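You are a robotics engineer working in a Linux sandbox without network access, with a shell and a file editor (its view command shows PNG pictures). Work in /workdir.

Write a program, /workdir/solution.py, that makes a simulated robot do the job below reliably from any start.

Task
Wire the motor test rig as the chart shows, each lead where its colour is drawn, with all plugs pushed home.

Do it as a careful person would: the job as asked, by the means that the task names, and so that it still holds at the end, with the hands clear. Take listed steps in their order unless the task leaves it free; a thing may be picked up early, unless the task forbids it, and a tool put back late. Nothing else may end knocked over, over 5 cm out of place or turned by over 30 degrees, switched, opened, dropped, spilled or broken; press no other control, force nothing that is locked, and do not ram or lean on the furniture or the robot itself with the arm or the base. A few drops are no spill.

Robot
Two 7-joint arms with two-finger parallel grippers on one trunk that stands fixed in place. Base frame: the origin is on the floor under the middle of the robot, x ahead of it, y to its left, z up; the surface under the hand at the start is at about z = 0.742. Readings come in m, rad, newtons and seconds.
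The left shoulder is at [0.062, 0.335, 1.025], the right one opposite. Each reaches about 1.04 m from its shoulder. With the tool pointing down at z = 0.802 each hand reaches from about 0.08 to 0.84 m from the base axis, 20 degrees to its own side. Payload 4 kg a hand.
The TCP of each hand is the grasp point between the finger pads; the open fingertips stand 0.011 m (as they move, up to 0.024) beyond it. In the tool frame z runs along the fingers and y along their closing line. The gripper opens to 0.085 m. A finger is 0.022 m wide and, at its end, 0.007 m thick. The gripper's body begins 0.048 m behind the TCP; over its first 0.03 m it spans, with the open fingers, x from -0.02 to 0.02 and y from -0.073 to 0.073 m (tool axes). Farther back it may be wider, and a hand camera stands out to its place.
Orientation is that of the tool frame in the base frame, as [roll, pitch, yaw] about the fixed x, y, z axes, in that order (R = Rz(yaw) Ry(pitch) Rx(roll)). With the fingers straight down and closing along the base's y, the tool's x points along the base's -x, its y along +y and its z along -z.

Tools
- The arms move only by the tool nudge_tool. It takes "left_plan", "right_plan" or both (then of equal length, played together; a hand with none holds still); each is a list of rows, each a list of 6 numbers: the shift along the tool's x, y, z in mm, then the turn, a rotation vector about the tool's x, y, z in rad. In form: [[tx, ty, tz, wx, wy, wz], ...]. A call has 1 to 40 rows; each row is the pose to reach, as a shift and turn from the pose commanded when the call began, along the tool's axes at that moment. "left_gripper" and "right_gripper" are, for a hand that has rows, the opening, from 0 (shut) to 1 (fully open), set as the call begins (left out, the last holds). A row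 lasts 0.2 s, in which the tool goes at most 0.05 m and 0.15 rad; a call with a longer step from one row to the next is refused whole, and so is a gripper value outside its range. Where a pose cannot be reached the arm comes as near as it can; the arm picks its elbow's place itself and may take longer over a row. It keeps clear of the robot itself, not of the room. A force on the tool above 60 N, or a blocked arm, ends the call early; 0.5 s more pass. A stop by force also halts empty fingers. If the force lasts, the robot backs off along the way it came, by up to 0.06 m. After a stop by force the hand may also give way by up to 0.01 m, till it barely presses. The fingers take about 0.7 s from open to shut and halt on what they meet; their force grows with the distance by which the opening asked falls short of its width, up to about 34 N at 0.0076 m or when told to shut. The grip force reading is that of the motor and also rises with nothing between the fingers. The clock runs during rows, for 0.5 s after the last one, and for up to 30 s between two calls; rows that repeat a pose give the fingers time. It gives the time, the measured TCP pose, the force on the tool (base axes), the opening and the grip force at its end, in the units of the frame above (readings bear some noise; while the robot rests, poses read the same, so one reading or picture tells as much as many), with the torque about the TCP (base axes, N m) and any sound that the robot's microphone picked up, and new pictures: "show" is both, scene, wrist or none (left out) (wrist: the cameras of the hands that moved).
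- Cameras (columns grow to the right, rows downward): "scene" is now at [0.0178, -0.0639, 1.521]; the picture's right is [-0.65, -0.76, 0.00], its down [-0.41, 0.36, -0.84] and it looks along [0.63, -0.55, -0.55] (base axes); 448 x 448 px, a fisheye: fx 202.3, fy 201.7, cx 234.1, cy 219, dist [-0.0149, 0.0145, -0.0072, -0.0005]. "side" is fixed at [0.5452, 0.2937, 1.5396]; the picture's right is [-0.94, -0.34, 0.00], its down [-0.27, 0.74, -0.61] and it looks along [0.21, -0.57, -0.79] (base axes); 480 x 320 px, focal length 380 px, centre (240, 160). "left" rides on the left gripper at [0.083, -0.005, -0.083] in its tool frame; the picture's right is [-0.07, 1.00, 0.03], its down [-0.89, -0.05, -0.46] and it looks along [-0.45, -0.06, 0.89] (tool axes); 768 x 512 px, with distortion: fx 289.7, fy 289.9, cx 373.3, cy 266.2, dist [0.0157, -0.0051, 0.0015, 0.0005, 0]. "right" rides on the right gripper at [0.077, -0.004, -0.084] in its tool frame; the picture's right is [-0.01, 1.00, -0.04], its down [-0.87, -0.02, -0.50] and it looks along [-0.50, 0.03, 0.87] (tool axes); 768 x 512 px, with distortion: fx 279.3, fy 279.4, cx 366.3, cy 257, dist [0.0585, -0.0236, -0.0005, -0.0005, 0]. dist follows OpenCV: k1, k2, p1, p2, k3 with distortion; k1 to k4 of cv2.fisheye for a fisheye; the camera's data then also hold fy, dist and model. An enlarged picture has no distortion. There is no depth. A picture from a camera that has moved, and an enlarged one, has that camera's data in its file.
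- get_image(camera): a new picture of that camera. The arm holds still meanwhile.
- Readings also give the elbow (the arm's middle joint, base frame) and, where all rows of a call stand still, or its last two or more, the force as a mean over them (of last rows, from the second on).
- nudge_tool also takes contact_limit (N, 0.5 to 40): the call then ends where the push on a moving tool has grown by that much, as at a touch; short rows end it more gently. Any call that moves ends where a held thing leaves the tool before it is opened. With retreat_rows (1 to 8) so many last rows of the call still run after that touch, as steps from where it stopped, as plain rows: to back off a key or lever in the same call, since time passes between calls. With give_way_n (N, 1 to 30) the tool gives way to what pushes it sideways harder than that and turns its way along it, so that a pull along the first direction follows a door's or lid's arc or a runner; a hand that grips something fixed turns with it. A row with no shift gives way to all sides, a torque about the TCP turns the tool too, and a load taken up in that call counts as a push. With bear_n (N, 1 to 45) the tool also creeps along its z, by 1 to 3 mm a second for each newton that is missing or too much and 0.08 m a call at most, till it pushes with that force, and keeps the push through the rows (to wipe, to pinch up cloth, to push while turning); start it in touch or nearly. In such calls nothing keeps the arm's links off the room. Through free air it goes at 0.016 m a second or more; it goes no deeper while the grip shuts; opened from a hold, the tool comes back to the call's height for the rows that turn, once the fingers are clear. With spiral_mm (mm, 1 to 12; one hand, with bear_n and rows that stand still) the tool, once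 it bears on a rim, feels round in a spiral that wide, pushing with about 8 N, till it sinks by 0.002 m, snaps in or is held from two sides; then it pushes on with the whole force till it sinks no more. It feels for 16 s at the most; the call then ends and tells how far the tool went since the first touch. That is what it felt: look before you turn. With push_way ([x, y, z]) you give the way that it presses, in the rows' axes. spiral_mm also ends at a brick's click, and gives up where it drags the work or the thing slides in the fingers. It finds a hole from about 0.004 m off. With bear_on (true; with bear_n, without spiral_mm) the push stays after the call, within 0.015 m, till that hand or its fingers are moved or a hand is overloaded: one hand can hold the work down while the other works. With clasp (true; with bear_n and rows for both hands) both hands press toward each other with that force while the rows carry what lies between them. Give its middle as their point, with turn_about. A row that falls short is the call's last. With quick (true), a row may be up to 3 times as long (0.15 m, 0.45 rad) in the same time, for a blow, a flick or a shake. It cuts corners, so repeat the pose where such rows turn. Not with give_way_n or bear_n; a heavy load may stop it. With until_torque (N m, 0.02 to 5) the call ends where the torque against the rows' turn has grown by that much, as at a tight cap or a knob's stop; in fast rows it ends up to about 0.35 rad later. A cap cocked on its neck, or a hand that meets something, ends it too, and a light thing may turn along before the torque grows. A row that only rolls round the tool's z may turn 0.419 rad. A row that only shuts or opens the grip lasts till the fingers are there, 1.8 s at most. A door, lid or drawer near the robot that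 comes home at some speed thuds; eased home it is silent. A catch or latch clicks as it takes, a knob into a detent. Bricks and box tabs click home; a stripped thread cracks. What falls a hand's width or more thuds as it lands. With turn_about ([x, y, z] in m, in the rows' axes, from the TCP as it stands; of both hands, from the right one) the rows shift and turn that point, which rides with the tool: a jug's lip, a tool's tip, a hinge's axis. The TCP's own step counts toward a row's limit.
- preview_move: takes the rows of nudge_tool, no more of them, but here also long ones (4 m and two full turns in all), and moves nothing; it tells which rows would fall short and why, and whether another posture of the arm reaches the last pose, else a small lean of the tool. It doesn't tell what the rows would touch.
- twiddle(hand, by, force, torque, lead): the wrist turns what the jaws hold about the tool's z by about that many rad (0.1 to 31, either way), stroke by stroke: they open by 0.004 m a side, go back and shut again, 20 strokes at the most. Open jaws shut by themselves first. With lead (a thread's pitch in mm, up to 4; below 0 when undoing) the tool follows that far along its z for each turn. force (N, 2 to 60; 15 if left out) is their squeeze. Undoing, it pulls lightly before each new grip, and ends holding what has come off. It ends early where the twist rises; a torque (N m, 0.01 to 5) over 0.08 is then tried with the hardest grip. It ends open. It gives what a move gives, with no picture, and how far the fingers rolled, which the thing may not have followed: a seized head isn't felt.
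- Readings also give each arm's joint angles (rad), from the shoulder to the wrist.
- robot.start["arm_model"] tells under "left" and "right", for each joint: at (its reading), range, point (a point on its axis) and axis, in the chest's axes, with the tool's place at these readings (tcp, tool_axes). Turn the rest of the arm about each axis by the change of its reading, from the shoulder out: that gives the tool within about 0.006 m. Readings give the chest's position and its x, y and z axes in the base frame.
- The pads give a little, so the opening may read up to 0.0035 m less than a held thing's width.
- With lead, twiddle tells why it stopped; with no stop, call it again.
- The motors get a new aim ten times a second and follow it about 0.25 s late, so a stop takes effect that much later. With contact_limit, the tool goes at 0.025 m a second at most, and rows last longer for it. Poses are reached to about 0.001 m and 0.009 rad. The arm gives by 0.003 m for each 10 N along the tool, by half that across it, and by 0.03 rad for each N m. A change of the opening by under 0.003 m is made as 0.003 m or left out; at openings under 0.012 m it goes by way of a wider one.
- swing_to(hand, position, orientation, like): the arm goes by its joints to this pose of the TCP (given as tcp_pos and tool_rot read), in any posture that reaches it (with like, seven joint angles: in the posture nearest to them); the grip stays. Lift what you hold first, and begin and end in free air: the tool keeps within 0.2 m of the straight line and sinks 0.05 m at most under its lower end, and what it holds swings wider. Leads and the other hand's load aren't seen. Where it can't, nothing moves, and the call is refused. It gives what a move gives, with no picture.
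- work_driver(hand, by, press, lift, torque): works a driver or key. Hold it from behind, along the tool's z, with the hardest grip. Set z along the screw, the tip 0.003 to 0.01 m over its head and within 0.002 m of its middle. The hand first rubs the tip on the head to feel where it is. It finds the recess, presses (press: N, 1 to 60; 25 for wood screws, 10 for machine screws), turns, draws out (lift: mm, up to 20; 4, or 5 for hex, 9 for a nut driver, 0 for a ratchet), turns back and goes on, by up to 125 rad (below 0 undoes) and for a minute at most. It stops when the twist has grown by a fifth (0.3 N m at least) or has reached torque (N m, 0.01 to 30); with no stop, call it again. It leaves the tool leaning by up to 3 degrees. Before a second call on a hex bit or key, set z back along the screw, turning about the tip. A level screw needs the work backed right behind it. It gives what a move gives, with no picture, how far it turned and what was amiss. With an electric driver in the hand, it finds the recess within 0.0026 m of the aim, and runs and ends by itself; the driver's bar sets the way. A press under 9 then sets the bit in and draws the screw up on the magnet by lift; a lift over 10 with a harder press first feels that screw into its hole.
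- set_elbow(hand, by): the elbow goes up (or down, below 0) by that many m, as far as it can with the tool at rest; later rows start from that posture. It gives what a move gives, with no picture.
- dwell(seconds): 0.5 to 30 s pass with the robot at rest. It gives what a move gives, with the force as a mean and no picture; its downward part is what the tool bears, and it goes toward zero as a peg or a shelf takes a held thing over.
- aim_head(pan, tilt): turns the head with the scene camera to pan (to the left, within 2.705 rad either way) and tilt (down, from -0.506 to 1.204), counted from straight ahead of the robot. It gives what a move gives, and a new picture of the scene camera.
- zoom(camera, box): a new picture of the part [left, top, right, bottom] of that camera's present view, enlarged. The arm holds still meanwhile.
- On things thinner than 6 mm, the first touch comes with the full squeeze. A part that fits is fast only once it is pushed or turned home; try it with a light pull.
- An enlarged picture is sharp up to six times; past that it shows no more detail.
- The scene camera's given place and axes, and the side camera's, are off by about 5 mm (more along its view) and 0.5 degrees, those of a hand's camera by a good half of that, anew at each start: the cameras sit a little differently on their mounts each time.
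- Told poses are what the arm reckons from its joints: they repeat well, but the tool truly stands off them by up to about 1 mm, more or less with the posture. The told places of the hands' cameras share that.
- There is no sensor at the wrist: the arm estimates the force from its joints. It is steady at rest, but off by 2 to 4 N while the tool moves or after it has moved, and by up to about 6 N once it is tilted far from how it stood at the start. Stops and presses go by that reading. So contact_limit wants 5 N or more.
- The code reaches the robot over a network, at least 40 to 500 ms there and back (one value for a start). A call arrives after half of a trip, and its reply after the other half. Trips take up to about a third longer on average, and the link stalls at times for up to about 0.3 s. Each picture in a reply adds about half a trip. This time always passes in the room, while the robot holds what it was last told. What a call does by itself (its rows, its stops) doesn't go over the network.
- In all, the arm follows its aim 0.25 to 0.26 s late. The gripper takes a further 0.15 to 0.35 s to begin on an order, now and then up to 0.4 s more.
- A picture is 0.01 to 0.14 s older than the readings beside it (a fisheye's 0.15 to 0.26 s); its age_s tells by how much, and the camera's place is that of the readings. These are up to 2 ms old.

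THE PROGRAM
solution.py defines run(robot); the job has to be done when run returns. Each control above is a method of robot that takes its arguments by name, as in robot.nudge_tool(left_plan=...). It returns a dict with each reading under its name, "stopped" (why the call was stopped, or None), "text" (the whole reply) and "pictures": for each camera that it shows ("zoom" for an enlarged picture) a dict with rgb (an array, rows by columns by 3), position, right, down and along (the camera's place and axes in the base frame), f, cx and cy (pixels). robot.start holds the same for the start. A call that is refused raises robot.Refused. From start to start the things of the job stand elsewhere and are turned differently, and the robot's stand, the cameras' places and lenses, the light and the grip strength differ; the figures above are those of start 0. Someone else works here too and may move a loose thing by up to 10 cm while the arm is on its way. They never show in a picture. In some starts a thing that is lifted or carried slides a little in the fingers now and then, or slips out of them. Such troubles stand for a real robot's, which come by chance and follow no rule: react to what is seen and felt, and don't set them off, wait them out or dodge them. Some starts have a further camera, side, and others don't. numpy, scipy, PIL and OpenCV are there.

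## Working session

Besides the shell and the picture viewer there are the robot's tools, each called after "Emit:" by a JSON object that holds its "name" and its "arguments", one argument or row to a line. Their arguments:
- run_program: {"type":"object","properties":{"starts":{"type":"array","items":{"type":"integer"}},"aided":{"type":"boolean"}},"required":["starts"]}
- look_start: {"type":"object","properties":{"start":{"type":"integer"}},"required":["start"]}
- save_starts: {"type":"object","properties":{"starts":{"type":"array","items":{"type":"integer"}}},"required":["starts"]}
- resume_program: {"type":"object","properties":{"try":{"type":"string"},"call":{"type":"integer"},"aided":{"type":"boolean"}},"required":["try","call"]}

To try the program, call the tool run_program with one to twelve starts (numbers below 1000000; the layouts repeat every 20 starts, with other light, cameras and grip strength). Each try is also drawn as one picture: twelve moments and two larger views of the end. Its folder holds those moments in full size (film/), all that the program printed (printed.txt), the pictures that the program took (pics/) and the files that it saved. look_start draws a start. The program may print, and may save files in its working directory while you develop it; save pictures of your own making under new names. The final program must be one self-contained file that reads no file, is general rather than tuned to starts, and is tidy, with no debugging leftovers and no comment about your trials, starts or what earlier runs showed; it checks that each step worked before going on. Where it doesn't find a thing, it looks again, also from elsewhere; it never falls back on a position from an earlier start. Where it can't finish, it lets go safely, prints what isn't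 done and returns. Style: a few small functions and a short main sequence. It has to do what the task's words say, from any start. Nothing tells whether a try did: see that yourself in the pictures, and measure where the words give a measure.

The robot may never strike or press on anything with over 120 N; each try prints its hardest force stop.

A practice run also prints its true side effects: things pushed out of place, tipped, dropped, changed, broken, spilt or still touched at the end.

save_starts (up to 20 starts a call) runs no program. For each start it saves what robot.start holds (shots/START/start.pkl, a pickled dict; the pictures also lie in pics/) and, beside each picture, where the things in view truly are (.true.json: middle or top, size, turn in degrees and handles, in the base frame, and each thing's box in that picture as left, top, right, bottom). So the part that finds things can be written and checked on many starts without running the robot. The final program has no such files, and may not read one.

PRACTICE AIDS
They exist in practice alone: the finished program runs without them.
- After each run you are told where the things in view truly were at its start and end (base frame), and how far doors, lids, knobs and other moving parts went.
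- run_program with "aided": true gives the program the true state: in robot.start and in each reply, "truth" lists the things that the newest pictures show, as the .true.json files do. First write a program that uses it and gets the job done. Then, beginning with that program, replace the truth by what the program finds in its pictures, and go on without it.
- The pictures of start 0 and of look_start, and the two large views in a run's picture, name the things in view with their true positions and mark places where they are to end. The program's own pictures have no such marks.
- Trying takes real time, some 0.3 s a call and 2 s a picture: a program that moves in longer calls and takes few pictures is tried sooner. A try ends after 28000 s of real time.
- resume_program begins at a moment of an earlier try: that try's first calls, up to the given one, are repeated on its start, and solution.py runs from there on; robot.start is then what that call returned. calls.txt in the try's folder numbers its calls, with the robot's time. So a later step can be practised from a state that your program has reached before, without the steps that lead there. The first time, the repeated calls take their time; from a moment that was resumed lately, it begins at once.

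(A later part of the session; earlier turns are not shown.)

```bash
cd /workdir && cat dev/src/20_view.py dev/src/25_terrain.py dev/src/40_rig.py
```

```text
# ---------------------------------------------------------------- pictures

def logs(rgb):
    """Log colours, in which light and shade only add."""
    return np.log(np.asarray(rgb, np.float32) + 8)


def ramp(values, zero, one):
    return np.clip((values - zero) / (one - zero), 0, 1)


def grid(left, right, front, back, z, step):
    x, y = np.meshgrid(np.arange(left, right, step), np.arange(front, back, step))
    return np.stack([x, y, np.full(x.shape, float(z))], -1)


class View:
    """A picture without distortion, and the pose of its camera."""

    def __init__(self, picture):
        self.rgb, self.f = picture['rgb'], picture['f']
        self.centre = np.array([picture['cx'], picture['cy']]) - 0.5
        self.camera = facing(1000 * picture['position'], picture['along'], picture['right'])

    def pixels(self, points):
        local = (points - self.camera[:3, 3]) @ self.camera[:3, :3]
        return local[..., :2] / np.maximum(local[..., 2:], 1) * self.f + self.centre

    def colours(self, points):
        """The colours seen at a 2-d array of points."""
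        return cv2.remap(self.rgb, self.pixels(points).astype(np.float32), None, cv2.INTER_LINEAR,
                         borderMode=cv2.BORDER_REPLICATE)

    def shows(self, points, margin=0):
        at = self.pixels(points)
        return ((at >= margin) & (at < np.array(self.rgb.shape[1::-1]) - margin)).all(-1)


def zoom(robot, camera, middle, half_width):
    size = np.array(robot.start['pictures'][camera]['rgb'].shape[1::-1])
    half = size * min(half_width / size[0], 0.5)
    middle = np.clip(middle, half, size - half)
    box = np.r_[middle - half, middle + half].round().astype(int).tolist()
    return View(robot.zoom(camera=camera, box=box)['pictures']['zoom'])


def head_view(robot, pan, tilt, half_angle):
    lens = robot.aim_head(pan=float(pan), tilt=float(tilt))['pictures']['scene']
    robot.dwell(seconds=0.5)
    return zoom(robot, 'scene', [lens['cx'], lens['cy']], lens['f'] * half_angle)


# ---------------------------------------------------------------- room for the hand

def box_points(low, high, step):
    """Points on the faces of a box."""
    points = np.array(list(product(*[np.linspace(a, b, int(np.ceil((b - a) / step)) + 1) for a, b in zip(low, high)])))
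    return points[((points == low) | (points == high)).any(1)]


def fingertip(opening):
    """How far the fingertips stand beyond the tool's origin."""
    return np.sqrt(57 ** 2 - (opening / 2 - 5.4) ** 2) - 33


# One finger, told from the middle of its tip's inner edge: pad, rib and links.
FINGER_POINTS = np.concatenate([box_points(*box) for box in (
    ((-11, 0, 0), (11, 6.5, 0), 4.4), ((-11, 0, -36), (11, 6.5, -6), 11), ((-7, 13.3, -36), (7, 13.3, -7), 7.5),
    ((-14, 10, -46), (14, 32, -46), 10), ((-19, 0, -60), (19, 38, -60), 13))])
HAND_POINTS = np.concatenate([box_points(low, high, 22) for low, high in (
    ((-20, -68, -85), (20, 68, -65)), ((-38, -42, -150), (38, 42, -85)),          # links, palm
    ((50, -17, -114), (95, 17, -82)), ((20, -45, -190), (80, 45, -133)),          # camera, its bracket
    ((-59, -21, -121), (-38, 21, -77)),                                           # the box on the palm's other side
    ((-44, -44, -260), (44, 44, -150)), ((-58, -58, -370), (58, 58, -270)))])     # wrist
PLUG_POINTS = np.r_[box_points((-6, -6, -15), (6, 6, 15), 3), box_points((-2, -2, 17), (2, 2, TIP), 4),
                    box_points((8, -3, SLEEVE - 3), (17, 3, SLEEVE + 3), 3)]


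class Terrain:
    """Height maps of what stands on the bench, widened by several margins."""
    corner = np.array([-450, -130])

    def __init__(self):
        self.chart([])

    def chart(self, filled_sockets):
        boxes = OBSTACLES + [(x - 6, x + 6, -6, 7, TOP + 30) for x in SOCKETS[list(filled_sockets), 0]]
        heights = np.zeros((900, 500), np.float32)
        for *sides, top in sorted(boxes, key=lambda box: box[4]):
            left, right, front, back = np.int_(sides - self.corner.repeat(2)).clip(0)
            heights[left:right, front:back] = top
        self.maps = {margin: cv2.dilate(heights, cv2.getStructuringElement(cv2.MORPH_ELLIPSE, (2 * margin + 1,) * 2))
                     for margin in (1, 3, 5, 12)}

    def heights(self, points, margin):
        cells = np.int_(points[..., :2] - self.corner).clip(0, [899, 499])
        return self.maps[margin][cells[..., 0], cells[..., 1]]

    def space(self, middle, half_width, half_depth):
        """Points round a place where the middle of a loose plug may be."""
        points = middle * [1, 1, 0] + np.array([grid(-half_width, half_width, -half_depth, half_depth, z, 4) for z in range(7, 75, 6)])
        return points[(points[..., 2] > self.heights(points, 1) + 2) & (points[..., 2] < self.heights(points, 12) + 34)]

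    def gaps(self, tools, points, margin):
        """How high the lowest of the points, which ride on each pose, is over the terrain."""
        points = carry(tools, points)
        return (points[..., 2] - self.heights(points, margin)).min(-1)

    def finger_gaps(self, tools, opening, margin):
        """The gap under the fingers at an opening."""
        tips = np.multiply.outer(opening / 2, Y) + np.multiply.outer(fingertip(opening - 6), Z)
        return np.minimum(*(self.gaps(tools @ pose(turn=turn * Z) @ pose(tips), FINGER_POINTS, margin) for turn in (0, 180)))

    def room(self, tools):
        """The gap under the hand's body."""
        return self.gaps(tools, HAND_POINTS, 12)

    def detour(self, tools):
        """A path bent up and toward the robot as far as the hand needs."""
        bulge = np.sin(np.linspace(0, np.pi, len(tools)))[:, None]
        needed = min(self.room(tools[[0, -1]]).min() - 3, 20)
        paths = [pose(bulge * [0, -ahead, up]) @ tools for ahead, up in ((0, 0), (20, 30), (50, 60), (100, 90))]
        return max(paths, key=lambda path: min(self.room(path[::25]).min(), needed))


# ---------------------------------------------------------------- finding the rig

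def tints(rgb):
    """Colours with most of their brightness taken out."""
    rgb = np.asarray(rgb, np.float32) + 20
    mean = rgb.mean(-1, keepdims=True)
    return rgb / mean + 0.1 * np.log(mean)


def match_modules(view, frames, background):
    """Seeks the row of coloured modules in the plane of each frame. Returns its likeliest pose and how well it fits."""
    spots = grid(-262.5, 263, -67.5, 83, TOP, 5)
    pattern = np.full(spots.shape, background)
    for left, right, colour in MODULES:
        pattern[(spots[..., 0] >= left) & (spots[..., 0] <= right) & (abs(spots[..., 1] - 10) < 55)] = colour
    found = []
    for frame in frames:
        area = carry(frame, grid(-900, 900, -400, 400, TOP, 5))
        fit = cv2.matchTemplate(tints(view.colours(area)), tints(pattern), cv2.TM_CCOEFF_NORMED)
        places = area[:fit.shape[0], :fit.shape[1]] - frame[:3, :3] @ spots[0, 0]
        fit[(np.linalg.norm((places - frame[:3, 3]) * [2, 1, 1], axis=-1) > 650) | ~view.shows(places, 20)] = -1
        best = np.unravel_index(fit.argmax(), fit.shape)
        found.append((pose(places[best] - frame[:3, 3]) @ frame, fit[best]))
    return max(found, key=lambda item: item[1])


def find_rig(robot):
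    """The rough pose of the rig in the base frame, from the head camera."""
    frames = pose([550, 0, ROUGH_TABLE_HEIGHT], np.outer(range(-170, -9, 2), Z))
    for least, tilt in ((0.65, 0.85), (0.45, 1)):
        for pan in (0, -0.6, 0.6):
            rig, fit = match_modules(head_view(robot, pan, tilt, 0.72), frames, 140)
            if fit > least:
                return rig
    raise Setback('the rig is not in sight')


def line_inks(view, drawing):
    """The shares of red, green and blue that the line drawn from each socket takes out of the paper."""
    strip = logs(view.colours(carry(drawing, grid(-280, 281, -62, -50, TOP, 1)))).mean(0)
    ink = np.maximum(median_filter(strip, (31, 1)) - strip, 1e-3)
    combs = [np.int_(280 + shift + scale * SOCKETS[:, :1] + np.arange(-4, 5))
             for shift in range(-16, 17, 2) for scale in np.arange(0.92, 1.1, 0.01)]
    comb = max(combs, key=lambda comb: np.sqrt(ink[comb].max((1, 2))).sum())
    return unit([line[line.max(1).argmax()] for line in ink[comb]])


def read_chart(robot, rig):
    """The colour of the lead for each socket. The chart draws the modules to scale, with a line from each socket."""
    for aside, up in ((0, 130), (100, 180), (-100, 180), (0, 60)):
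        x, y, z = carry(rig, [aside, 470, up])[0] - 1000 * robot.start['pictures']['scene']['position']
        view = head_view(robot, np.arctan2(y, x), np.arctan2(-z, np.hypot(x, y)), 0.29)
        frames = [view.camera @ pose(view.f / scale * Z, turn * Z) @ pose(turn=180 * X)
                  for scale in np.arange(0.39, 0.54, 0.02) for turn in range(-21, 13, 3)]
        drawing, fit = match_modules(view, frames, 225)
        likeness = line_inks(view, drawing) @ unit(INKS).T
        if fit > 0.5 and likeness.max(1).min() > 0.95 and (np.bincount(likeness.argmax(1)) == 2).all():
            return likeness.argmax(1)
    raise Setback('the chart could not be read')


def ring_strength(view, area):
    """How much each spot of a level grid of 0.5 mm looks like the middle of a socket's ring."""
    image = logs(view.colours(area))
    radius = np.hypot(*np.mgrid[-22:23, -22:23]) / 2
    bands = [np.clip(half + 0.25 - abs(radius - middle), 0, 0.5) for middle, half in ((3.4, 0.4), (5, 0.5), (7, 0.6), (8.8, 0.6))]
    gap, inner, outer, beyond = (cv2.filter2D(image, -1, band / band.sum()) for band in bands)
    return np.sqrt(np.maximum(((inner - gap) * (outer - beyond)).sum(-1), 0))


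def find_rings(view):
    """The sockets that a picture shows, each with the pixel of its middle."""
    patches = {i: socket + grid(-34, 34, -34, 34, 0, 0.5) for i, socket in enumerate(SOCKETS) if view.shows(socket, 40)}
    strengths = {i: ring_strength(view, patch) for i, patch in patches.items()}
    together = sum(cv2.dilate(np.sqrt(s), np.ones((9, 3))) for s in strengths.values()) + np.zeros((136, 136))
    row, column = np.unravel_index(together.argmax(), together.shape)
    near = np.hypot(*(np.indices(together.shape) - [[[row]], [[column]]])) < 12
    rings = []
    for i, strength in strengths.items():
        weight = np.maximum(strength * near - 0.7 * strength[near].max(), 0)
        if strength[near].max() > 0.2:
            rings.append((SOCKETS[i], view.pixels((patches[i] * weight[..., None]).sum((0, 1)) / weight.sum())))
    return rings


def adjust(arm, sightings):
    """Fits the rig's pose and the camera's seat to the rings seen. Returns their misses in mm."""
    start = arm.rig

    def misses(x):
        arm.rig, arm.mount = start @ pose(x[:3], x[3] * Z), pose(x[4:7], x[7:])
        result = [x[4:7] / 10, x[7:]]
        for view, told, rings in sightings:
            view.camera = np.linalg.inv(arm.rig) @ told @ arm.mount
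            result += [(view.pixels(socket) - pixel) * 250 / view.f for socket, pixel in rings]
        return np.concatenate(result)

    return abs(misses(least_squares(misses, np.zeros(10), loss='soft_l1', f_scale=0.4).x)[6:])


def calibrate(arm):
    """Looks at the sockets from several sides, to learn just where the rig stands and how the camera sits."""
    near = np.clip(carry(np.linalg.inv(arm.rig), arm.shoulder)[0, 0], -150, 150)
    sightings = []
    for x, way, up in ((-140, -Z, Y), (140, -Z, Y), (near, -X - Z, X), (near, 0.7 * Y - Z, X), (near, 0.6 * Y - Z, Y),
                       (near, X - Z, -X), (near, 0.3 * Y - Z, -X - Y)):
        with suppress(Setback):
            view = arm.look(np.array([x, 0, TOP]), way, 240, 95, up)
            sightings.append((view, arm.rig @ view.camera @ np.linalg.inv(arm.mount), find_rings(view)))
            misses = adjust(arm, sightings)
    if len(sightings) < 3 or len(misses) < 24 or np.median(misses) > 0.7:
        raise Setback('the sockets were not made out')
    mat = arm.look(np.array([near, 210, 0]), 0.3 * Y - Z, 280, 110)
    arm.grey = np.median(mat.colours(grid(near - 150, near + 150, 140, 280, 0, 5)), (0, 1))
```

```bash
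cd /workdir && cat dev/src/55_looking.py dev/src/60_plan.py; cat dev/dbg.py
```

```text
def look_round(arm, target, radius):
    """Matchers for pictures of a place from three sides; one of them looks into the gap behind the rig if need be."""
    inward, views = arm.inward(target), []
    aside, third = 0.4 * np.cross(inward, Z), (0.35 if 30 < target[1] < 45 + radius else -0.6) * inward
    for way in (aside, third, -aside, -0.3 * inward):
        with suppress(Setback):
            views.append(arm.look(target, way + RANDOM.uniform(-0.08, 0.08, 3) - Z, 190 + radius, radius, others=views))
        if len(views) == 3:
            return [Matcher(view, arm.grey, target) for view in views]
    raise Setback('a place cannot be looked at from enough sides')


def standing_plug(arm, terrain, colour, place):
    """The plug that is known to stand upright at a place, turned as pictures show it, and points on the cords round it."""
    matchers = look_round(arm, place, 62)
    poses = pose(place, np.outer(range(0, 360, 4), Z)) @ pose(turn=180 * X)
    best = best_apart(plug_judge(matchers, terrain, colour), poses, 0.7, 1)[0]
    return Plug(best, colour, 1), cord_points(matchers, best)


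def cord_points(matchers, plug_pose):
    """Points round a plug where all pictures show something thin in one of the leads' colours."""
    middle = plug_pose[:3, 3]
    space = np.concatenate([middle * [1, 1, 0] + grid(-50, 50, -50, 50, z, 2) for z in np.arange(3, middle[2] + 30, 3)])
    window = np.ones((int(7 * matchers[0].scale),) * 2)
    thin = [[matcher.sample(cv2.morphologyEx(mask, cv2.MORPH_TOPHAT, window), space) for mask in matcher.masks]
            for matcher in matchers]
    points = space[np.min(thin, 0).max(0) > 0.5]
    return points[(abs(carry(np.linalg.inv(plug_pose), points)) > [8, 8, 17]).any(1)]


def free_spot(arm, near):
    """A clear spot on the mat behind the rack, in easy reach of the arm and of a lead that comes from a place."""
    target = np.array([np.clip(near[0], -150, 150), 205, 0])
    matcher = Matcher(arm.look(target, 0.2 * Y - Z, 280, 135), arm.grey, target)
    area = target + grid(-180, 180, -80, 90, 3, 2)
    free = np.pad(np.uint8(matcher.sample(matcher.masks.max(0), area) < 0.5), 1)
    room = 2 * cv2.distanceTransform(free, cv2.DIST_L2, 5)[1:-1, 1:-1]
    worth = np.minimum(room, 45) + 0.12 * area @ arm.inward(target) - 0.3 * np.linalg.norm(area - near, axis=2).clip(245)
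    return area.reshape(-1, 3)[(worth - 99 * (area[..., 1] < 165)).argmax()]


def cord_across(arm, socket):
    """The way to push a cord that lies across a socket, or None where no sharp edge crosses a ring round it."""
    view = arm.look(SOCKETS[socket], -Z, 210, 30)
    spots = np.outer(np.arange(8.5, 11.1, 0.5), np.exp(1j * np.radians(range(0, 360, 2))))
    colours = np.float32(view.colours(SOCKETS[socket] + np.dstack([spots.real, spots.imag, 0 * spots.real])))
    colours = logs(colours + 0.3 * colours.max(2, keepdims=True))
    edges = spots[abs(correlate1d(colours, [1, 0, -3, 0, 3, 0, -1], axis=1, mode='wrap')).max(2) > 1]
    if len(edges) < 8:
        return None
    way = np.sqrt(-((edges - edges.mean()) ** 2).sum())
    return unit([way.real, way.imag, 0]) * np.sign(((edges.mean() + 8j) / way).real)


# ---------------------------------------------------------------- planning

# tool: the pose to grip in; held: the plug's pose in the tool's frame; square: the pads hold its body square to its axis.
Grasp = namedtuple('Grasp', 'cost tool held opening square')
# socket and seated (the plug's pose in it) are None where the plug has to be laid out afresh first.
Plan = namedtuple('Plan', 'cost grasp socket seated')
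COST = attrgetter('cost')
PLAY = 8        # how much wider than what they take the fingers open


def random_grips(plug_pose, count):
    """Poses of the fingertips' middle at random points of a plug, and whether each closes square to its axis."""
    square = RANDOM.random(count) < 0.5
    across = (plug_pose @ pose(turn=np.outer(range(0, 360, 5), Z)))[:, :3, 0]
    line = np.where(square[:, None], RANDOM.choice(across[abs(across[:, 2]) < 0.45], count),
                    unit(unit(RANDOM.normal(size=(count, 3)) * [1, 1, 0]) + RANDOM.normal(0, 0.15, (count, 1)) * Z))
    skeleton = np.r_[np.outer(range(-12, 30, 3), Z), np.outer(range(11, 17), X) + SLEEVE * Z]
    frames = pose(carry(plug_pose, np.where(square[:, None], -11 * Z, RANDOM.choice(skeleton, count))))
    down = unit(np.cross(line, np.cross(line, Z)))
    frames[:, :3, :3] = np.stack([np.cross(line, down), line, down], 2)
    aside, depth, lean = RANDOM.uniform((-10, 2, -62), (10, 14, 62), (count, 3)).T
    near_upright = np.where(square, 1, RANDOM.uniform(0.2, 0.8, count))
    return frames @ pose(turn=np.outer(lean * near_upright, Y)) @ pose(np.outer(aside, X) + np.outer(depth * near_upright, Z)), square


def close_on(plug_pose, grips):
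    """For each grip: where the plug's middle lies between the pads, its width there, and how poorly it is held."""
    x, y, z = np.moveaxis(carry(np.float32(np.linalg.inv(grips) @ plug_pose), np.float32(PLUG_POINTS)), -1, 0)
    within = np.minimum(11 - abs(x), -z)
    sides = np.array([y, -y])
    reach = sides.max(2, where=within > -2, initial=0)
    touching = ramp(sides - reach[..., None], -2.5, 0) * ramp(within, -1, 2) + 1e-9
    touch = ((x + 1j * z) * touching).sum(2) / touching.sum(2)
    width = reach.sum(0)
    offset = 2 * abs(touch[0] - touch[1]) / (width + 4)
    scant = 2.5 / np.sqrt(1 + touching.sum(2).min(0)) + 8 / (ramp(within, 0, 3).sum(1) + 0.1)
    shallow = 1.5 * ramp((within * touching).max(2).min(0), 3.2, 0.5)
    grazing = 0.8 * ramp(within.max(1, where=(sides > reach[..., None] + 2).any(0), initial=-9), -4.5, -2)
    return (reach[0] - reach[1]) / 2, width, offset + scant + shallow + grazing


def random_grasps(terrain, plug_pose, clutter, count=2000):
    """Those of many random grasps of a plug that keep off the rig; they cost more the more clutter they would catch."""
    grips, square = random_grips(plug_pose, count)
    play, gaps = RANDOM.uniform(4, PLAY + 4, count).clip(5, PLAY), np.full(count, np.inf)
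    for _ in range(2):      # the second time lifted off the ground
        grips = pose(np.outer((1.2 - gaps).clip(0, 15), Z)) @ grips
        middle, width, cost = close_on(plug_pose, grips)
        grips, opening = grips @ pose(np.outer(middle, Y)), width + play
        tools = grips @ pose(np.outer(-fingertip(width), Z))
        gaps = terrain.finger_gaps(tools, opening, 1)
    cost = cost + 0.4 * (PLAY - play)
    clear = np.flatnonzero((gaps > 0.9) & (cost < 7) & (opening < 65))
    cost[clear] += sum(0.5 * (terrain.finger_gaps(tools[clear], opening[clear], margin) < -3) for margin in (3, 5))
    x, y, z = np.moveaxis(carry(np.linalg.inv(tools[clear]), RANDOM.permutation(clutter)[:400]), -1, 0)
    caught = (abs(x) < 12) & (abs(abs(y) - width[clear, None] / 2 - 8) < 7) & (z < fingertip(0) + 1)
    cost[clear] += 4 - 4 * np.exp(-caught.sum(1) * max(len(clutter) / 400, 1) / 50)
    held = np.linalg.inv(tools) @ plug_pose
    skew = abs(held[:, 1, 2]) * np.hypot(held[:, 0, 2], held[:, 2, 2])        # only corners are pinched
    return [Grasp(cost[i] + 2 * skew[i], tools[i], held[i], opening[i], square[i] and abs(held[i, 1, 3]) < 0.3) for i in clear]


def grasps(terrain, plug_pose, clutter, failed):
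    """The best grasps of a plug, one for each way to turn the hand. Those like the tool poses that failed cost more."""
    found = {}
    for grasp in sorted(sum((random_grasps(terrain, plug_pose, clutter) for _ in range(8)), []), key=COST):
        kind = (grasp.square, *np.round(grasp.held[0, :3] * (4 if grasp.square else 1.5)), *np.round(5 * grasp.tool[:2, 2]))
        if kind not in found and terrain.room(grasp.tool) > 5:
            alike = sum(apart(tool, grasp.tool)[0] < 20 and abs(tool[:3, 1] @ grasp.tool[:3, 1]) > 0.9 for tool in failed)
            found[kind] = grasp._replace(cost=grasp.cost + alike)
    return list(found.values())


def reach_cost(arm, tool):
    """How awkward it is for an arm to come down to a pose; infinite if it can't."""
    return max(arm.postures(pose(height * Z) @ tool)[1].min(initial=np.inf) for height in (0, 60))


def insertions(arm, grasp, sockets, leeway=0):
    """The ways to put a plug that is held by its body straight into a socket, all but the last mm of leeway.

    Best are those with the cord to the back and the camera looking down along the pin.
    """
    slant = np.degrees(np.arctan2(grasp.held[0, 2], grasp.held[2, 2]))      # of the pin, toward the camera's side
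    if not grasp.square or not -100 - leeway < slant < 60:
        return
    turns = np.arange(-180, 180, 10)
    for socket in sockets:
        seats = pose(SOCKETS[socket] + 15 * Z, np.outer(turns, Z)) @ facing(0 * Z, -Z, Y)
        tools = pose(leeway * Z) @ seats @ np.linalg.inv(grasp.held)
        room = arm.terrain.room(tools)
        costs = np.minimum((turns / 70) ** 2, 3) + np.interp(slant, (-66, -45, -20, -5, 10, 30), (0, 1, 1, 0, 0, 1.5))
        costs += (ramp(room, 30, 0) + (arm.terrain.finger_gaps(tools, 17, 3) < 3)) / 2
        for i in np.flatnonzero((arm.terrain.finger_gaps(tools, 15, 1) > 0) & (room > 3)):
            cost = costs[i] + 0.6 * reach_cost(arm, tools[i]) + apart(tools[i], grasp.tool)[0] / 300
            yield Plan(cost, grasp, socket, seats[i])


def best_plan(arm, candidates, sockets, detour):
    """The cheapest thing for an arm to do with a plug; laying it out afresh costs the detour."""
    best = Plan(np.inf, None, None, None)
    for grasp in candidates:
        cost = 1.3 * grasp.cost + 0.4 * reach_cost(arm, grasp.tool)
        if cost + 0.5 < best.cost:
            plans = [plan._replace(cost=cost + plan.cost) for plan in insertions(arm, grasp, sockets)]
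            best = min([best, Plan(cost + detour + 1 + grasp.tool[2, 2], grasp, None, None)] + plans, key=COST)
    return best




# ---- development wrapper
import pickle as _pk, time as _tm, traceback as _tb
np.set_printoptions(precision=1, suppress=True, linewidth=200)
_L = open('log.txt', 'w'); _D = open('ev.pkl', 'wb'); _S = dict(t=0, n=0, views=[], text='', truth=None)
def _log(*a): print(f"[{_S['n']} {_S['t']:.0f}s]", *a, file=_L, flush=True)
def _pack(v): return dict(png=cv2.imencode('.jpg', v.rgb, [1, 96])[1], f=v.f, centre=v.centre, camera=v.camera)
def _ev(kind, **k): _pk.dump(dict(kind=kind, n=_S['n'], views=[_pack(v) for v in _S['views']], **k), _D); _D.flush()
def _wrap(owner, name, after=None, clear=False):
    old = owner[name] if isinstance(owner, dict) else getattr(owner, name)
    def new(*a, **k):
        if clear: _S['views'] = []
        r = old(*a, **k)
        after(r, *a, **k)
        return r
    owner.__setitem__(name, new) if isinstance(owner, dict) else setattr(owner, name, new)
def _p(p): return f"{COLOURS[p.colour]} {p.fit:.2f} at {p.pose[:3,3]} pin {p.pose[:3,2]} sl {p.pose[:3,0]}"
def _slant(h): return round(np.degrees(np.arctan2(h[0, 2], h[2, 2])), 1)
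_G = globals()
_wrap(Arm, 'picture', lambda r, *a: _S['views'].append(r))
_wrap(Setback, '__init__', lambda r, s, m: _log('SETBACK', m, '<', ' '.join(f.name for f in _tb.extract_stack()[-9:-2] if f.name not in ('new',))))
_sw = Arm.swing
def _swing(arm, tool, joints): _log('  swing', np.round(apart(arm.tool, tool)), arm.joints - joints, 'hold' * int(arm.holding)); _sw(arm, tool, joints)
Arm.swing = _swing
def _play(r, arm, tools, *a, **k):
    if r or 'bear_n' in k or 'out of reach' in _S['text']:
        _log('  play', {x: k[x] for x in k if x != 'push_way'}, (r or '').split('hand): ')[-1].split(';')[0].replace('the force on the tool changed by as much as was asked', 'TOUCH').replace('it sank and bears again, or is held from two sides', 'SANK')[:80], 'OUT' * ('out of reach' in _S['text']), 'at', arm.tool[:3, 3], 'd', arm.tool[:3, 3] - tools[-1][:3, 3], 'F', arm.force @ arm.rig[:3, :3], 'w', round(arm.width, 1))
_wrap(Arm, 'play', _play)
_wrap(_G, 'read_chart', lambda r, *a: _log('chart', r))
_wrap(_G, 'calibrate', lambda r, arm: (_log('calibrated', arm.side, arm.rig[:3, 3], arm.grey), _S.update(views=[]), _ev('cal', side=arm.side, rig=arm.rig, mount=arm.mount, grey=arm.grey)))
def _scan(r, job, target, radius, colours):
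    if radius > 100: _log('SURVEY', target.round(), ' | '.join(f'{COLOURS[p.colour]} {p.fit:.2f} {p.pose[:3,3].round().astype(int)}' for p in r[1])); _ev('survey', plugs=[tuple(p) for p in r[1]], grey=job.arm.grey, target=target, colours=list(colours))
    else: _log('  scan', target.round(), ' | '.join(f'{COLOURS[p.colour]} {p.fit:.2f}' for p in r[1])); _ev('scan', plugs=[tuple(p) for p in r[1]], grey=job.arm.grey, target=target); _S['target'] = target
_wrap(Job, 'scan', _scan, True)
_wrap(_G, 'standing_plug', lambda *a: None, True)
_wrap(Job, 'locate', lambda r, job, c: (_log('INSPECT', job.arm.side, _p(r[0]), 'PULL' * bool(job.to_pull), 'moved', round(np.linalg.norm(_S['target'] - r[0].pose[:3, 3]))), _ev('inspect', plug=tuple(r[0]), rough=(pose(_S['target']), c, 1), clutter=np.float32(r[1]), grey=job.arm.grey, filled=job.filled)))
_wrap(Job, 'plan', lambda r, job, rough: (_log(f' plan {r[1].cost:.1f} grasp {r[1].grasp.cost:.1f} o{r[1].grasp.opening:.0f} sq{int(r[1].grasp.square)} slant', _slant(r[1].grasp.held), 'z', r[1].grasp.tool[:3, 2], 'socket', r[1].socket, None if r[1].socket is None else r[1].seated[:2, 0]), _S.update(views=[]), _ev('plan', grasp=tuple(r[1].grasp), socket=r[1].socket)))
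_wrap(_G, 'pick', lambda r, arm, g, t: _log(' picked w', round(arm.width, 1), 'miss', (r - g.held)[:3, 3], 'F', arm.force))
_wrap(Arm, 'read', lambda r, arm, reply: setattr(arm, 'force', np.array(reply[arm.side + '_wrist_force'])))
_wrap(_G, 'push_in', lambda r, arm, p: _log('  pushed', round(tip_height(arm, p), 1), 'F', arm.push, 'in', round((arm.force @ arm.rig[:3, :3]) @ arm.inward(p)), arm.snapped))
_wrap(_G, 'hoist', lambda *a: _log(' HOISTED'))
_wrap(Job, 'note', lambda r, j, s, d, p: s in j.to_pull and _log(' REJECT', s))
_wrap(Matcher, 'fits', lambda r, *a: _S.update(fit=r[0]))
_wrap(_G, 'see_in_hand', lambda r, arm, held, c: (_log(f" in hand {_S['fit']:.2f} d", (r - held)[:3, 3], 'tip(plug axes)', ((carry(r, TIP * Z) - carry(held, TIP * Z)) @ held[:3, :3])[0], 'slant', _slant(held), _slant(r), 'w', round(arm.width, 1)), _ev('hand', plug=(r, c, _S['fit']), held=held, grey=arm.grey, tool=arm.tool)), True)
_wrap(_G, 'lay_down', lambda r, *a: _log(' laid', r[:3, 3], 'pin', r[:3, 2]))
_wrap(_G, 'press', lambda r, arm, s, *a: _log(' PRESS', s, r if r is None else round(r, 1), 'h', round(tip_height(arm, SOCKETS[s] + 30 * Z), 1), arm.snapped))
_wrap(_G, 'cord_across', lambda r, arm, s: (r is None or _log(' CORD across', s, r), _ev('socket', socket=s, way=r)), True)
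_wrap(_G, 'feel_height', lambda r, arm: (_log(' felt', arm.rig[2, 3]), _ev('cal', side=arm.side, rig=arm.rig, mount=arm.mount, grey=arm.grey)))
_wrap(Job, '__init__', lambda r, job, robot: _S.update(job=job))
class _R:
    def __init__(s, r): s._r = r
    def __getattr__(s, n):
        f = getattr(s._r, n)
        if n in ('start', 'Refused'): return f
        def call(**k):
            _S['n'] += 1
            if _S['t'] > _S.get('cap', 3600): raise TimeoutError
            try: r = f(**k)
            except s._r.Refused as e: _log('  REFUSED', n, str(e)[:300]); raise
            if r.get('stopped') and n != 'nudge_tool': _log('  STOPPED', n, r['stopped'][:200], _S['job'].arm and _S['job'].arm.tool[:3].tolist())
            _S['t'] = r.get('time_s', _S['t']); _S['text'] = r.get('text', '')
            for l in _S['text'].split('\n'):
                if 'sound' in l.lower() or 'heard' in l.lower(): _log('  ', l[:100])
            return r
        return call
_run = run
def run(robot):
    t = _tm.time()
    try: _run(_R(robot))
    except TimeoutError: print('TIME', sorted(_S['job'].filled))
    except Exception: _log(_tb.format_exc()); print(_tb.format_exc()[-600:])
    _S['cap'] = 1e9
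    with suppress(Exception):
        job = _S['job']; job.attempt(lambda: (_ for _ in ()).throw(Setback('end'))); _S['views'] = []
        for x in (-130, 130): job.arm.look(np.array([x, 70, 30]), 0.5 * Y - Z, 400, 150)
        _ev('end'); job.arm.park()
    _log('END real', round(_tm.time() - t), 'cpu', round(_tm.process_time())); print('sim', round(_S['t']), 'real', round(_tm.time() - t), 'cpu', round(_tm.process_time()))
```

```bash
cd /workdir && cat dev/src/50_plugs.py
```

```text
# ---------------------------------------------------------------- finding plugs

Plug = namedtuple('Plug', 'pose colour fit')
# What counts for each part of a plug's outline: an edge along it, the colour within, the colour without, a bias.
STROKE_WEIGHTS = np.float32([     # for black plugs, for the others
    [(1.7, 1.5, 0.1, -1), (1.6, 1.1, -0.5, -0.7)],      # flank
    [(2.4, 2.9, -1.5, -1.4), (1.8, 2, -2.5, -1.2)],     # end
    [(1.8, 2.9, -1.4, 0), (2.2, 2.1, -2, -0.3)],        # sleeve
    [(1.6, -1.4, 0.9, -0.3), (1.5, -0.7, 0.1, -0.4)],   # pin
    [(-0.7, 0.3, 0, -1.2), (-0.4, 0.4, 0.2, -1.2)],     # inside
    [(-0.9, -0.2, -0.1, -0.2), (-0.7, -0.1, 0, -0.2)],  # past a flank's corner
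    [(-1.3, -0.3, 0.2, -0.4), (-0.9, 0.1, 0.1, -0.3)],  # past an end's corner
    [(0.4, 0.2, 0.2, -0.1), (0.6, 0, 0, -0.1)]])        # the ridge that faces the camera


def colour_masks(rgb, grey, reach):
    """How much each pixel has each of the leads' colours. Black is what is darker than its surroundings within reach."""
    curves = np.dstack([np.interp(range(256), (0, level, 255), (0, 1, 255 / grey.mean())) for level in grey])
    hue, saturation, value = cv2.split(cv2.cvtColor(cv2.LUT(rgb, np.float32(curves)), cv2.COLOR_RGB2HSV))
    vivid = ramp(saturation * value / np.sqrt(value + 0.1), 0.17, 0.3)
    hue = (hue + 60) % 360 - 60
    masks = [vivid * ramp(hue, *HUES[name][:2]) * ramp(hue, *HUES[name][:1:-1]) for name in COLOURS[1:]]
    around = cv2.morphologyEx(value.clip(0.2, 1.1), cv2.MORPH_CLOSE, np.ones((2 * int(reach) + 1,) * 2))
    return np.float32([(1 - vivid) * ramp(value / around, 0.95, 0.4)] + masks)


def edge_field(rgb):
    """The sharp edges of a picture, as complex numbers whose angle is twice that of the edge."""
    detail = cv2.GaussianBlur(logs(rgb), None, 0.9) - cv2.GaussianBlur(logs(rgb), None, 5)
    down, right = np.gradient(detail, axis=(0, 1))
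    field = ((down - 1j * right) ** 2).sum(-1)
    return field / (cv2.dilate(abs(field), np.ones((3, 3))) + 0.003)


def eye_map(edges, scale):
    """How much the edges run round each pixel as they do round the metal eye in a plug's rear end."""
    rows, columns = (np.indices((2 * int(4 * scale) + 1,) * 2) - int(4 * scale)) / scale
    band = ramp(abs(np.hypot(rows, columns) - 2.6), 1.3, 0.7)
    ring = -np.exp(2j * np.arctan2(rows, columns)) * band / band.sum()
    return ramp(np.minimum(*(cv2.filter2D(part(edges), -1, part(ring)) for part in (np.real, np.imag))), 0.075, 0.2)


def outline_strokes():
    """The strokes by which a plug is known: ends, radii, half size of the core, part, and side (0: toward the camera)."""
    flank, end, sleeve, pin, inside, past_flank, past_end, ridge = range(8)
    core = np.array([4.8, 4.8, 13.8])
    edges = [(Z, -13, 0, flank), (Z, 0, 13, flank), (Z, -28, -18, past_flank), (Z, 18, 28, past_flank)]
    edges += [(way, *edge) for way in (X, Y) for edge in ((-4.8, 4.8, end), (-16, -8, past_end), (8, 16, past_end))]
    strokes = [((a * way, b * way), (1.1, 1.1), core * (1 - way), part) for way, a, b, part in edges]
    strokes += [((7.5 * X + SLEEVE * Z, 16 * X + SLEEVE * Z), (3.8, 2.9), 0 * core, sleeve),
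                ((16 * Z, 31 * Z), (1.7, 1.7), 0 * core, pin), ((-12 * Z, 12 * Z), (2, 2), 0 * core, inside)]
    strokes = [stroke + (side,) for stroke in strokes for side in (-1, 1)]
    return [np.float32(column) for column in zip(*strokes, ((-12 * Z, 12 * Z), (1, 1), core * (1 - Z), ridge, 0))]


class Matcher:
    """Tells how well plugs in given poses agree with one picture."""
    ends, radii, cores, parts, sides = outline_strokes()

    def __init__(self, view, grey, target):
        self.view = view
        self.scale = view.f / np.linalg.norm(target - view.camera[:3, 3])       # pixels to a mm
        self.masks = colour_masks(cv2.GaussianBlur(view.rgb, None, 0.7), grey, 12 * self.scale)
        self.edges = edge_field(view.rgb)
        self.eyes = eye_map(self.edges, self.scale)
        self.blurred = {}

    def blurred_by(self, blur):
        """Two harmonics of the edges' angles and the eye map, spread out by so many mm."""
        if blur not in self.blurred:
            both = np.dstack([self.edges, self.edges ** 2 / (abs(self.edges) + 1e-6)]).astype(np.complex64)
            sigma = blur * self.scale
            both = cv2.GaussianBlur(both.view(np.float32), None, sigma) * np.float32(np.hypot(1, sigma))
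            eyes = cv2.dilate(self.eyes, np.ones((2 * int(sigma) + 1,) * 2))
            self.blurred[blur] = both.view(np.complex64).reshape(-1, 2).T.copy(), eyes
        return self.blurred[blur]

    def index(self, at):
        height, width = self.edges.shape
        return (at.imag + 0.5).clip(0, height - 1).astype(int) * width + (at.real + 0.5).clip(0, width - 1).astype(int)

    def sample(self, image, points):
        return image.take(self.index(self.view.pixels(points) @ [1, 1j]))

    def cues(self, poses, colour, blur):
        """For each pose and stroke: the edge along it, the colour within and without, and one; all times its length."""
        sight = np.einsum('ni,nij->nj', poses[:, :3, 3] - self.view.camera[:3, 3], poses[:, :3, :3])[:, None]
        out = unit(np.cross(self.ends[:, 1] - self.ends[:, 0], sight) * self.sides[:, None] - 1e-3 * sight)[:, :, None]
        rim = self.ends + np.sign(out) * self.cores[:, None] + out * self.radii[..., None]
        rim = self.view.pixels(carry(poses, rim.reshape(len(poses), -1, 3))).astype(np.float32).view(np.complex64)
        start, run = rim[:, ::2, 0], rim[:, 1::2, 0] - rim[:, ::2, 0]
        spots = start + run * np.float32([0.1, 0.37, 0.63, 0.9])[:, None, None]
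        way = run / (abs(run) + 1e-6)
        twice, fourfold = self.blurred_by(blur)[0].take(self.index(spots), 1).mean(1)
        edge = np.minimum((twice * way.conj() ** 2 + fourfold * way.conj() ** 4).real / 2, 1)
        step = 1j * way * self.sides * np.float32((0.5 + blur) * self.scale)
        inner, outer = (self.masks[colour].take(self.index(spots + side * step)).mean(0) for side in (1, -1))
        return np.stack([edge, inner, outer, 1 + 0 * edge], -1) * abs(run)[..., None] / self.scale

    def fits(self, poses, colour, blur):
        """About 1 for a plug in plain view, about 0 for the best that clutter gives."""
        outline = (self.cues(poses, colour, blur) * STROKE_WEIGHTS[self.parts.astype(int), min(colour, 1)]).sum((1, 2))
        rear = carry(poses, -15 * Z)[:, 0]
        shown = ramp((unit(rear - self.view.camera[:3, 3]) * poses[:, :3, 2]).sum(1), 0.55, 0.8)
        return outline / 170 + shown * (0.55 * self.sample(self.blurred_by(blur)[1], rear) - 0.2) + 0.3 * min(colour, 1)


def nudged(poses, steps):
    """Poses shifted (three numbers), turned about the outer axes (three) and rolled about their own z (one)."""
    result = pose(turn=steps[..., 3:6]) @ poses @ pose(turn=steps[..., 6:] * Z)
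    result[..., :3, 3] = poses[..., :3, 3] + steps[..., :3]
    return result


def refine(judge, poses, spread, blurs, count=30):
    """Improves each pose by trying others round it (spread: mm and degrees)."""
    rows = np.arange(len(poses))[:, None]
    for blur in blurs:
        steps = RANDOM.normal(size=(len(poses), count, 7)) * spread * blur
        fits = judge(nudged(poses[:, None], steps).reshape(-1, 4, 4), blur).reshape(-1, count)
        poses = nudged(poses, steps[rows, np.argsort(-fits)[:, :count // 10]].mean(1))
    return poses


def best_variants(judge, poses, variants, blur):
    """For each pose the variant that fits best."""
    return poses @ variants[np.argmax([judge(poses @ variant, blur) for variant in variants], 0)]


def best_apart(judge, poses, blur, count, spacing=0):
    """So many of the poses that fit best, no two of them closer than the spacing."""
    poses, kept = poses[np.argsort(-judge(poses, blur))], []
    while len(poses) and len(kept) < count:
        kept.append(poses[0])
        poses = poses[1:][np.linalg.norm(poses[1:, :3, 3] - poses[0, :3, 3], axis=1) >= spacing]
    return np.array(kept)


def ways_round(step):
    """The turns of a plug end for end and about its axis, in steps."""
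    return np.array([pose(turn=flip * X) @ pose(turn=roll * Z) for flip in (0, 180) for roll in range(0, 360, step)])


def plug_judge(matchers, terrain, colour):
    """A function that tells how well plugs in given poses fit all pictures without sinking into the ground."""
    def judge(poses, blur):
        sunk = 4 - terrain.gaps(poses, [-9 * Z, 9 * Z, 11 * X + SLEEVE * Z], 1)
        doubt = 0.05 * (sunk - blur).clip(0, 12) + 0.1 * poses[:, 2, 2].clip(0) ** 2
        return np.mean([matcher.fits(poses, colour, blur) for matcher in matchers], 0) - doubt
    return judge


def patches(matchers, space, colour, count):
    """So many points of a space at which all pictures show most clearly a patch that is wider than a cord."""
    clearness = []
    for matcher in matchers:
        mask = cv2.blur(matcher.masks[colour], (int(10 * matcher.scale),) * 2)
        busy = ramp(cv2.blur(abs(matcher.edges), (int(16 * matcher.scale),) * 2), 0.02, 0.12)
        mask -= (1 - 0.6 * busy) * cv2.erode(mask, np.ones((int(23 * matcher.scale),) * 2))      # ground of the same colour
        clearness.append(matcher.sample(mask, space) * matcher.view.shows(space))
    clearness = np.mean(clearness, 0) + np.min(clearness, 0)
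    return space[np.argsort(-clearness)[:np.clip((clearness > 0.25).sum(), 1, count)]]


def find_plugs(matchers, terrain, space, colour):
    """The likeliest plugs of a colour whose middles lie in a space, from pictures taken from several sides."""
    judge, effort = plug_judge(matchers, terrain, colour), 1 if colour else 3
    axes = np.array([pose(turn=turn * Z) @ pose(turn=tilt * Y) @ pose(turn=90 * Z)
                     for tilt, step in ((90, 20), (115, 24), (140, 36), (162, 72), (180, 360)) for turn in range(0, 360, step)])
    spread = (1, 1, 1.5, 5, 5, 4, 10)
    poses = best_variants(judge, pose(patches(matchers, space, colour, 500 + 700 * effort)), axes, 2)
    for count, spacing, blurs in ((60, 5, (2, 1.5)), (20, 3, (1.2, 1))):
        poses = best_variants(judge, best_apart(judge, poses, blurs[0], count * effort, spacing), ways_round(45), blurs[1])
        poses = refine(judge, poses, spread, blurs)
    found = []
    for rough in best_apart(judge, poses, 1, 2 + effort, 11):
        poses = rough @ ways_round(30)
        for count, blurs in ((8, (1.5, 1)), (3, (1, 0.7, 0.7)), (1, (0.7, 0.5, 0.5, 0.5, 0.3, 0.3))):
            poses = best_apart(judge, refine(judge, poses, spread, blurs), 0.5, count)
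        found.append(Plug(poses[0], colour, judge(poses, 0.5)[0]))
    return distinct(found)


def distinct(plugs):
    """The best of each group of plugs that fill the same place."""
    kept = []
    for plug in sorted(plugs, key=lambda plug: -plug.fit):
        if all((abs(difference(other.pose, plug.pose)[0]) > (9, 9, 22)).any() for other in kept):
            kept.append(plug)
    return kept
```

```bash
cd /workdir && ls runs | tail -20; grep -c . runs/019_start113/log.txt runs/019_start108/log.txt runs/019_start101/log.txt; grep "PRESS\|SETBACK\|REJECT\|laid\|HOIST" runs/019_start113/log.txt | cut -c1-110
```

```text
017_start104
017_start107
017_start113
017_start118
018_start113
019_start100
019_start101
019_start103
019_start104
019_start105
019_start106
019_start107
019_start108
019_start112
019_start113
019_start118
019_start119
020_start105
021_start105
022_start105
runs/019_start113/log.txt:465
runs/019_start108/log.txt:536
runs/019_start101/log.txt:237
[85 199s]  laid [105.8 186.6  11.3] pin [0.6 0.8 0. ]
[133 308s]  PRESS 5 0 h 0.9 True
[177 405s]  laid [118.4 187.5  10.6] pin [0.8 0.6 0.1]
[235 537s]  PRESS 3 1.4 h 1.4 True
[235 537s]  REJECT 3
[256 580s]  laid [110.6 186.1  21.8] pin [ 0.7  0.5 -0.6]
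[262 594s]  PRESS 3 None h -12.4 False
[310 708s]  laid [109.8 185.2   9.5] pin [0.6 0.8 0. ]
[345 799s]  PRESS 3 0 h 0.1 True
[367 848s] SETBACK the pin did not find the socket < run <genexpr> wire_all wire attempt advance insert
[375 868s]  laid [-202.5  174.3   10. ] pin [0.2 1.  0. ]
[382 893s]  PRESS 0 None h -13.8 False
[445 1021s]  PRESS 0 2.6 h 2.6 True
[445 1021s]  REJECT 0
[471 1083s]  laid [-16.3 185.9  19.6] pin [-0.7  0.6 -0.4]
[475 1092s]  PRESS 0 None h -13.6 False
[528 1214s]  PRESS 4 3.5 h 3.5 True
[528 1214s]  REJECT 4
[554 1268s]  laid [ 63.9 181.8  19.4] pin [-0.6  0.6 -0.5]
[558 1277s]  PRESS 4 None h -13.8 False
[609 1379s]  PRESS 4 3.3 h 3.3 True
[609 1379s]  REJECT 4
[634 1430s]  laid [ 68.3 182.3  22.8] pin [ 0.7  0.4 -0.6]
[639 1441s]  PRESS 4 None h -13.3 False
[669 1516s]  laid [-96.  181.5  13.6] pin [ 0.8  0.6 -0.1]
[696 1584s]  laid [ 33.5 186.1   8.6] pin [0.4 0.9 0. ]
[735 1669s]  PRESS 4 0 h 0.6 True
[801 1812s]  laid [117.4 184.4   9.1] pin [-0.6  0.8  0.1]
[841 1900s]  PRESS 0 0 h -0.0 True
[864 1946s] SETBACK the fingers missed the plug < <genexpr> wire_all wire attempt advance pick
[889 2007s]  laid [-17.2 184.4  13. ] pin [-0.8  0.6 -0. ]
[911 2057s] SETBACK the hand was held up on its way < wire_all wire attempt advance lay_down travel
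[963 2158s]  PRESS 2 4.1 h 4.1 True
[963 2158s]  REJECT 2
[987 2214s]  laid [  2.7 183.4  21.3] pin [ 0.6  0.6 -0.5]
[993 2229s]  PRESS 2 None h -13.0 False
[1047 2339s]  PRESS 1 2.8 h 2.8 True
[1047 2339s]  REJECT 1
[1068 2387s]  laid [-15.2 190.1  18.1] pin [ 0.6  0.7 -0.4]
[1075 2402s]  PRESS 1 None h -13.0 False
[1114 2492s]  PRESS 1 0 h -0.0 True
[1218 2706s]  PRESS 2 0 h 0.0 False
[1258 2798s]  laid [ 50.  181.6   9.7] pin [-1.   0.3  0.1]
[1282 2848s] SETBACK the pin did not find the socket < run <genexpr> wire_all wire attempt advance insert
[1289 2866s]  laid [241.6 175.5  10.9] pin [0.8 0.6 0. ]
[1295 2880s]  PRESS 9 None h -13.7 False
[1348 2993s]  PRESS 9 0 h 0.2 True
[1371 3042s]  laid [ 58.6 178.    7.8] pin [-0.8  0.5 -0. ]
[1394 3090s] SETBACK the pin did not find the socket < run <genexpr> wire_all wire attempt advance insert
[1401 3108s]  laid [ 96.5 173.9   7.3] pin [0.2 1.  0. ]
[1408 3125s]  PRESS 7 None h -13.3 False
[1449 3210s]  PRESS 7 0 h 0.5 True
[1502 3308s]  PRESS 8 3.7 h 3.7 True
[1502 3308s]  REJECT 8
[1524 3356s]  laid [ 48.6 179.8  22.9] pin [ 0.6  0.5 -0.6]
[1530 3372s]  PRESS 8 None h -12.0 False
[1577 3467s]  PRESS 8 0 h 1.0 True
[1601 3530s]  laid [261.1 170.1  22.4] pin [ 0.9 -0.4  0.1]
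[1623 3581s]  laid [ 51.  178.5  21.1] pin [1.  0.2 0.2]
[1634 3600s] SETBACK end < _run_module_as_main _run_code <module> run attempt <lambda>
```

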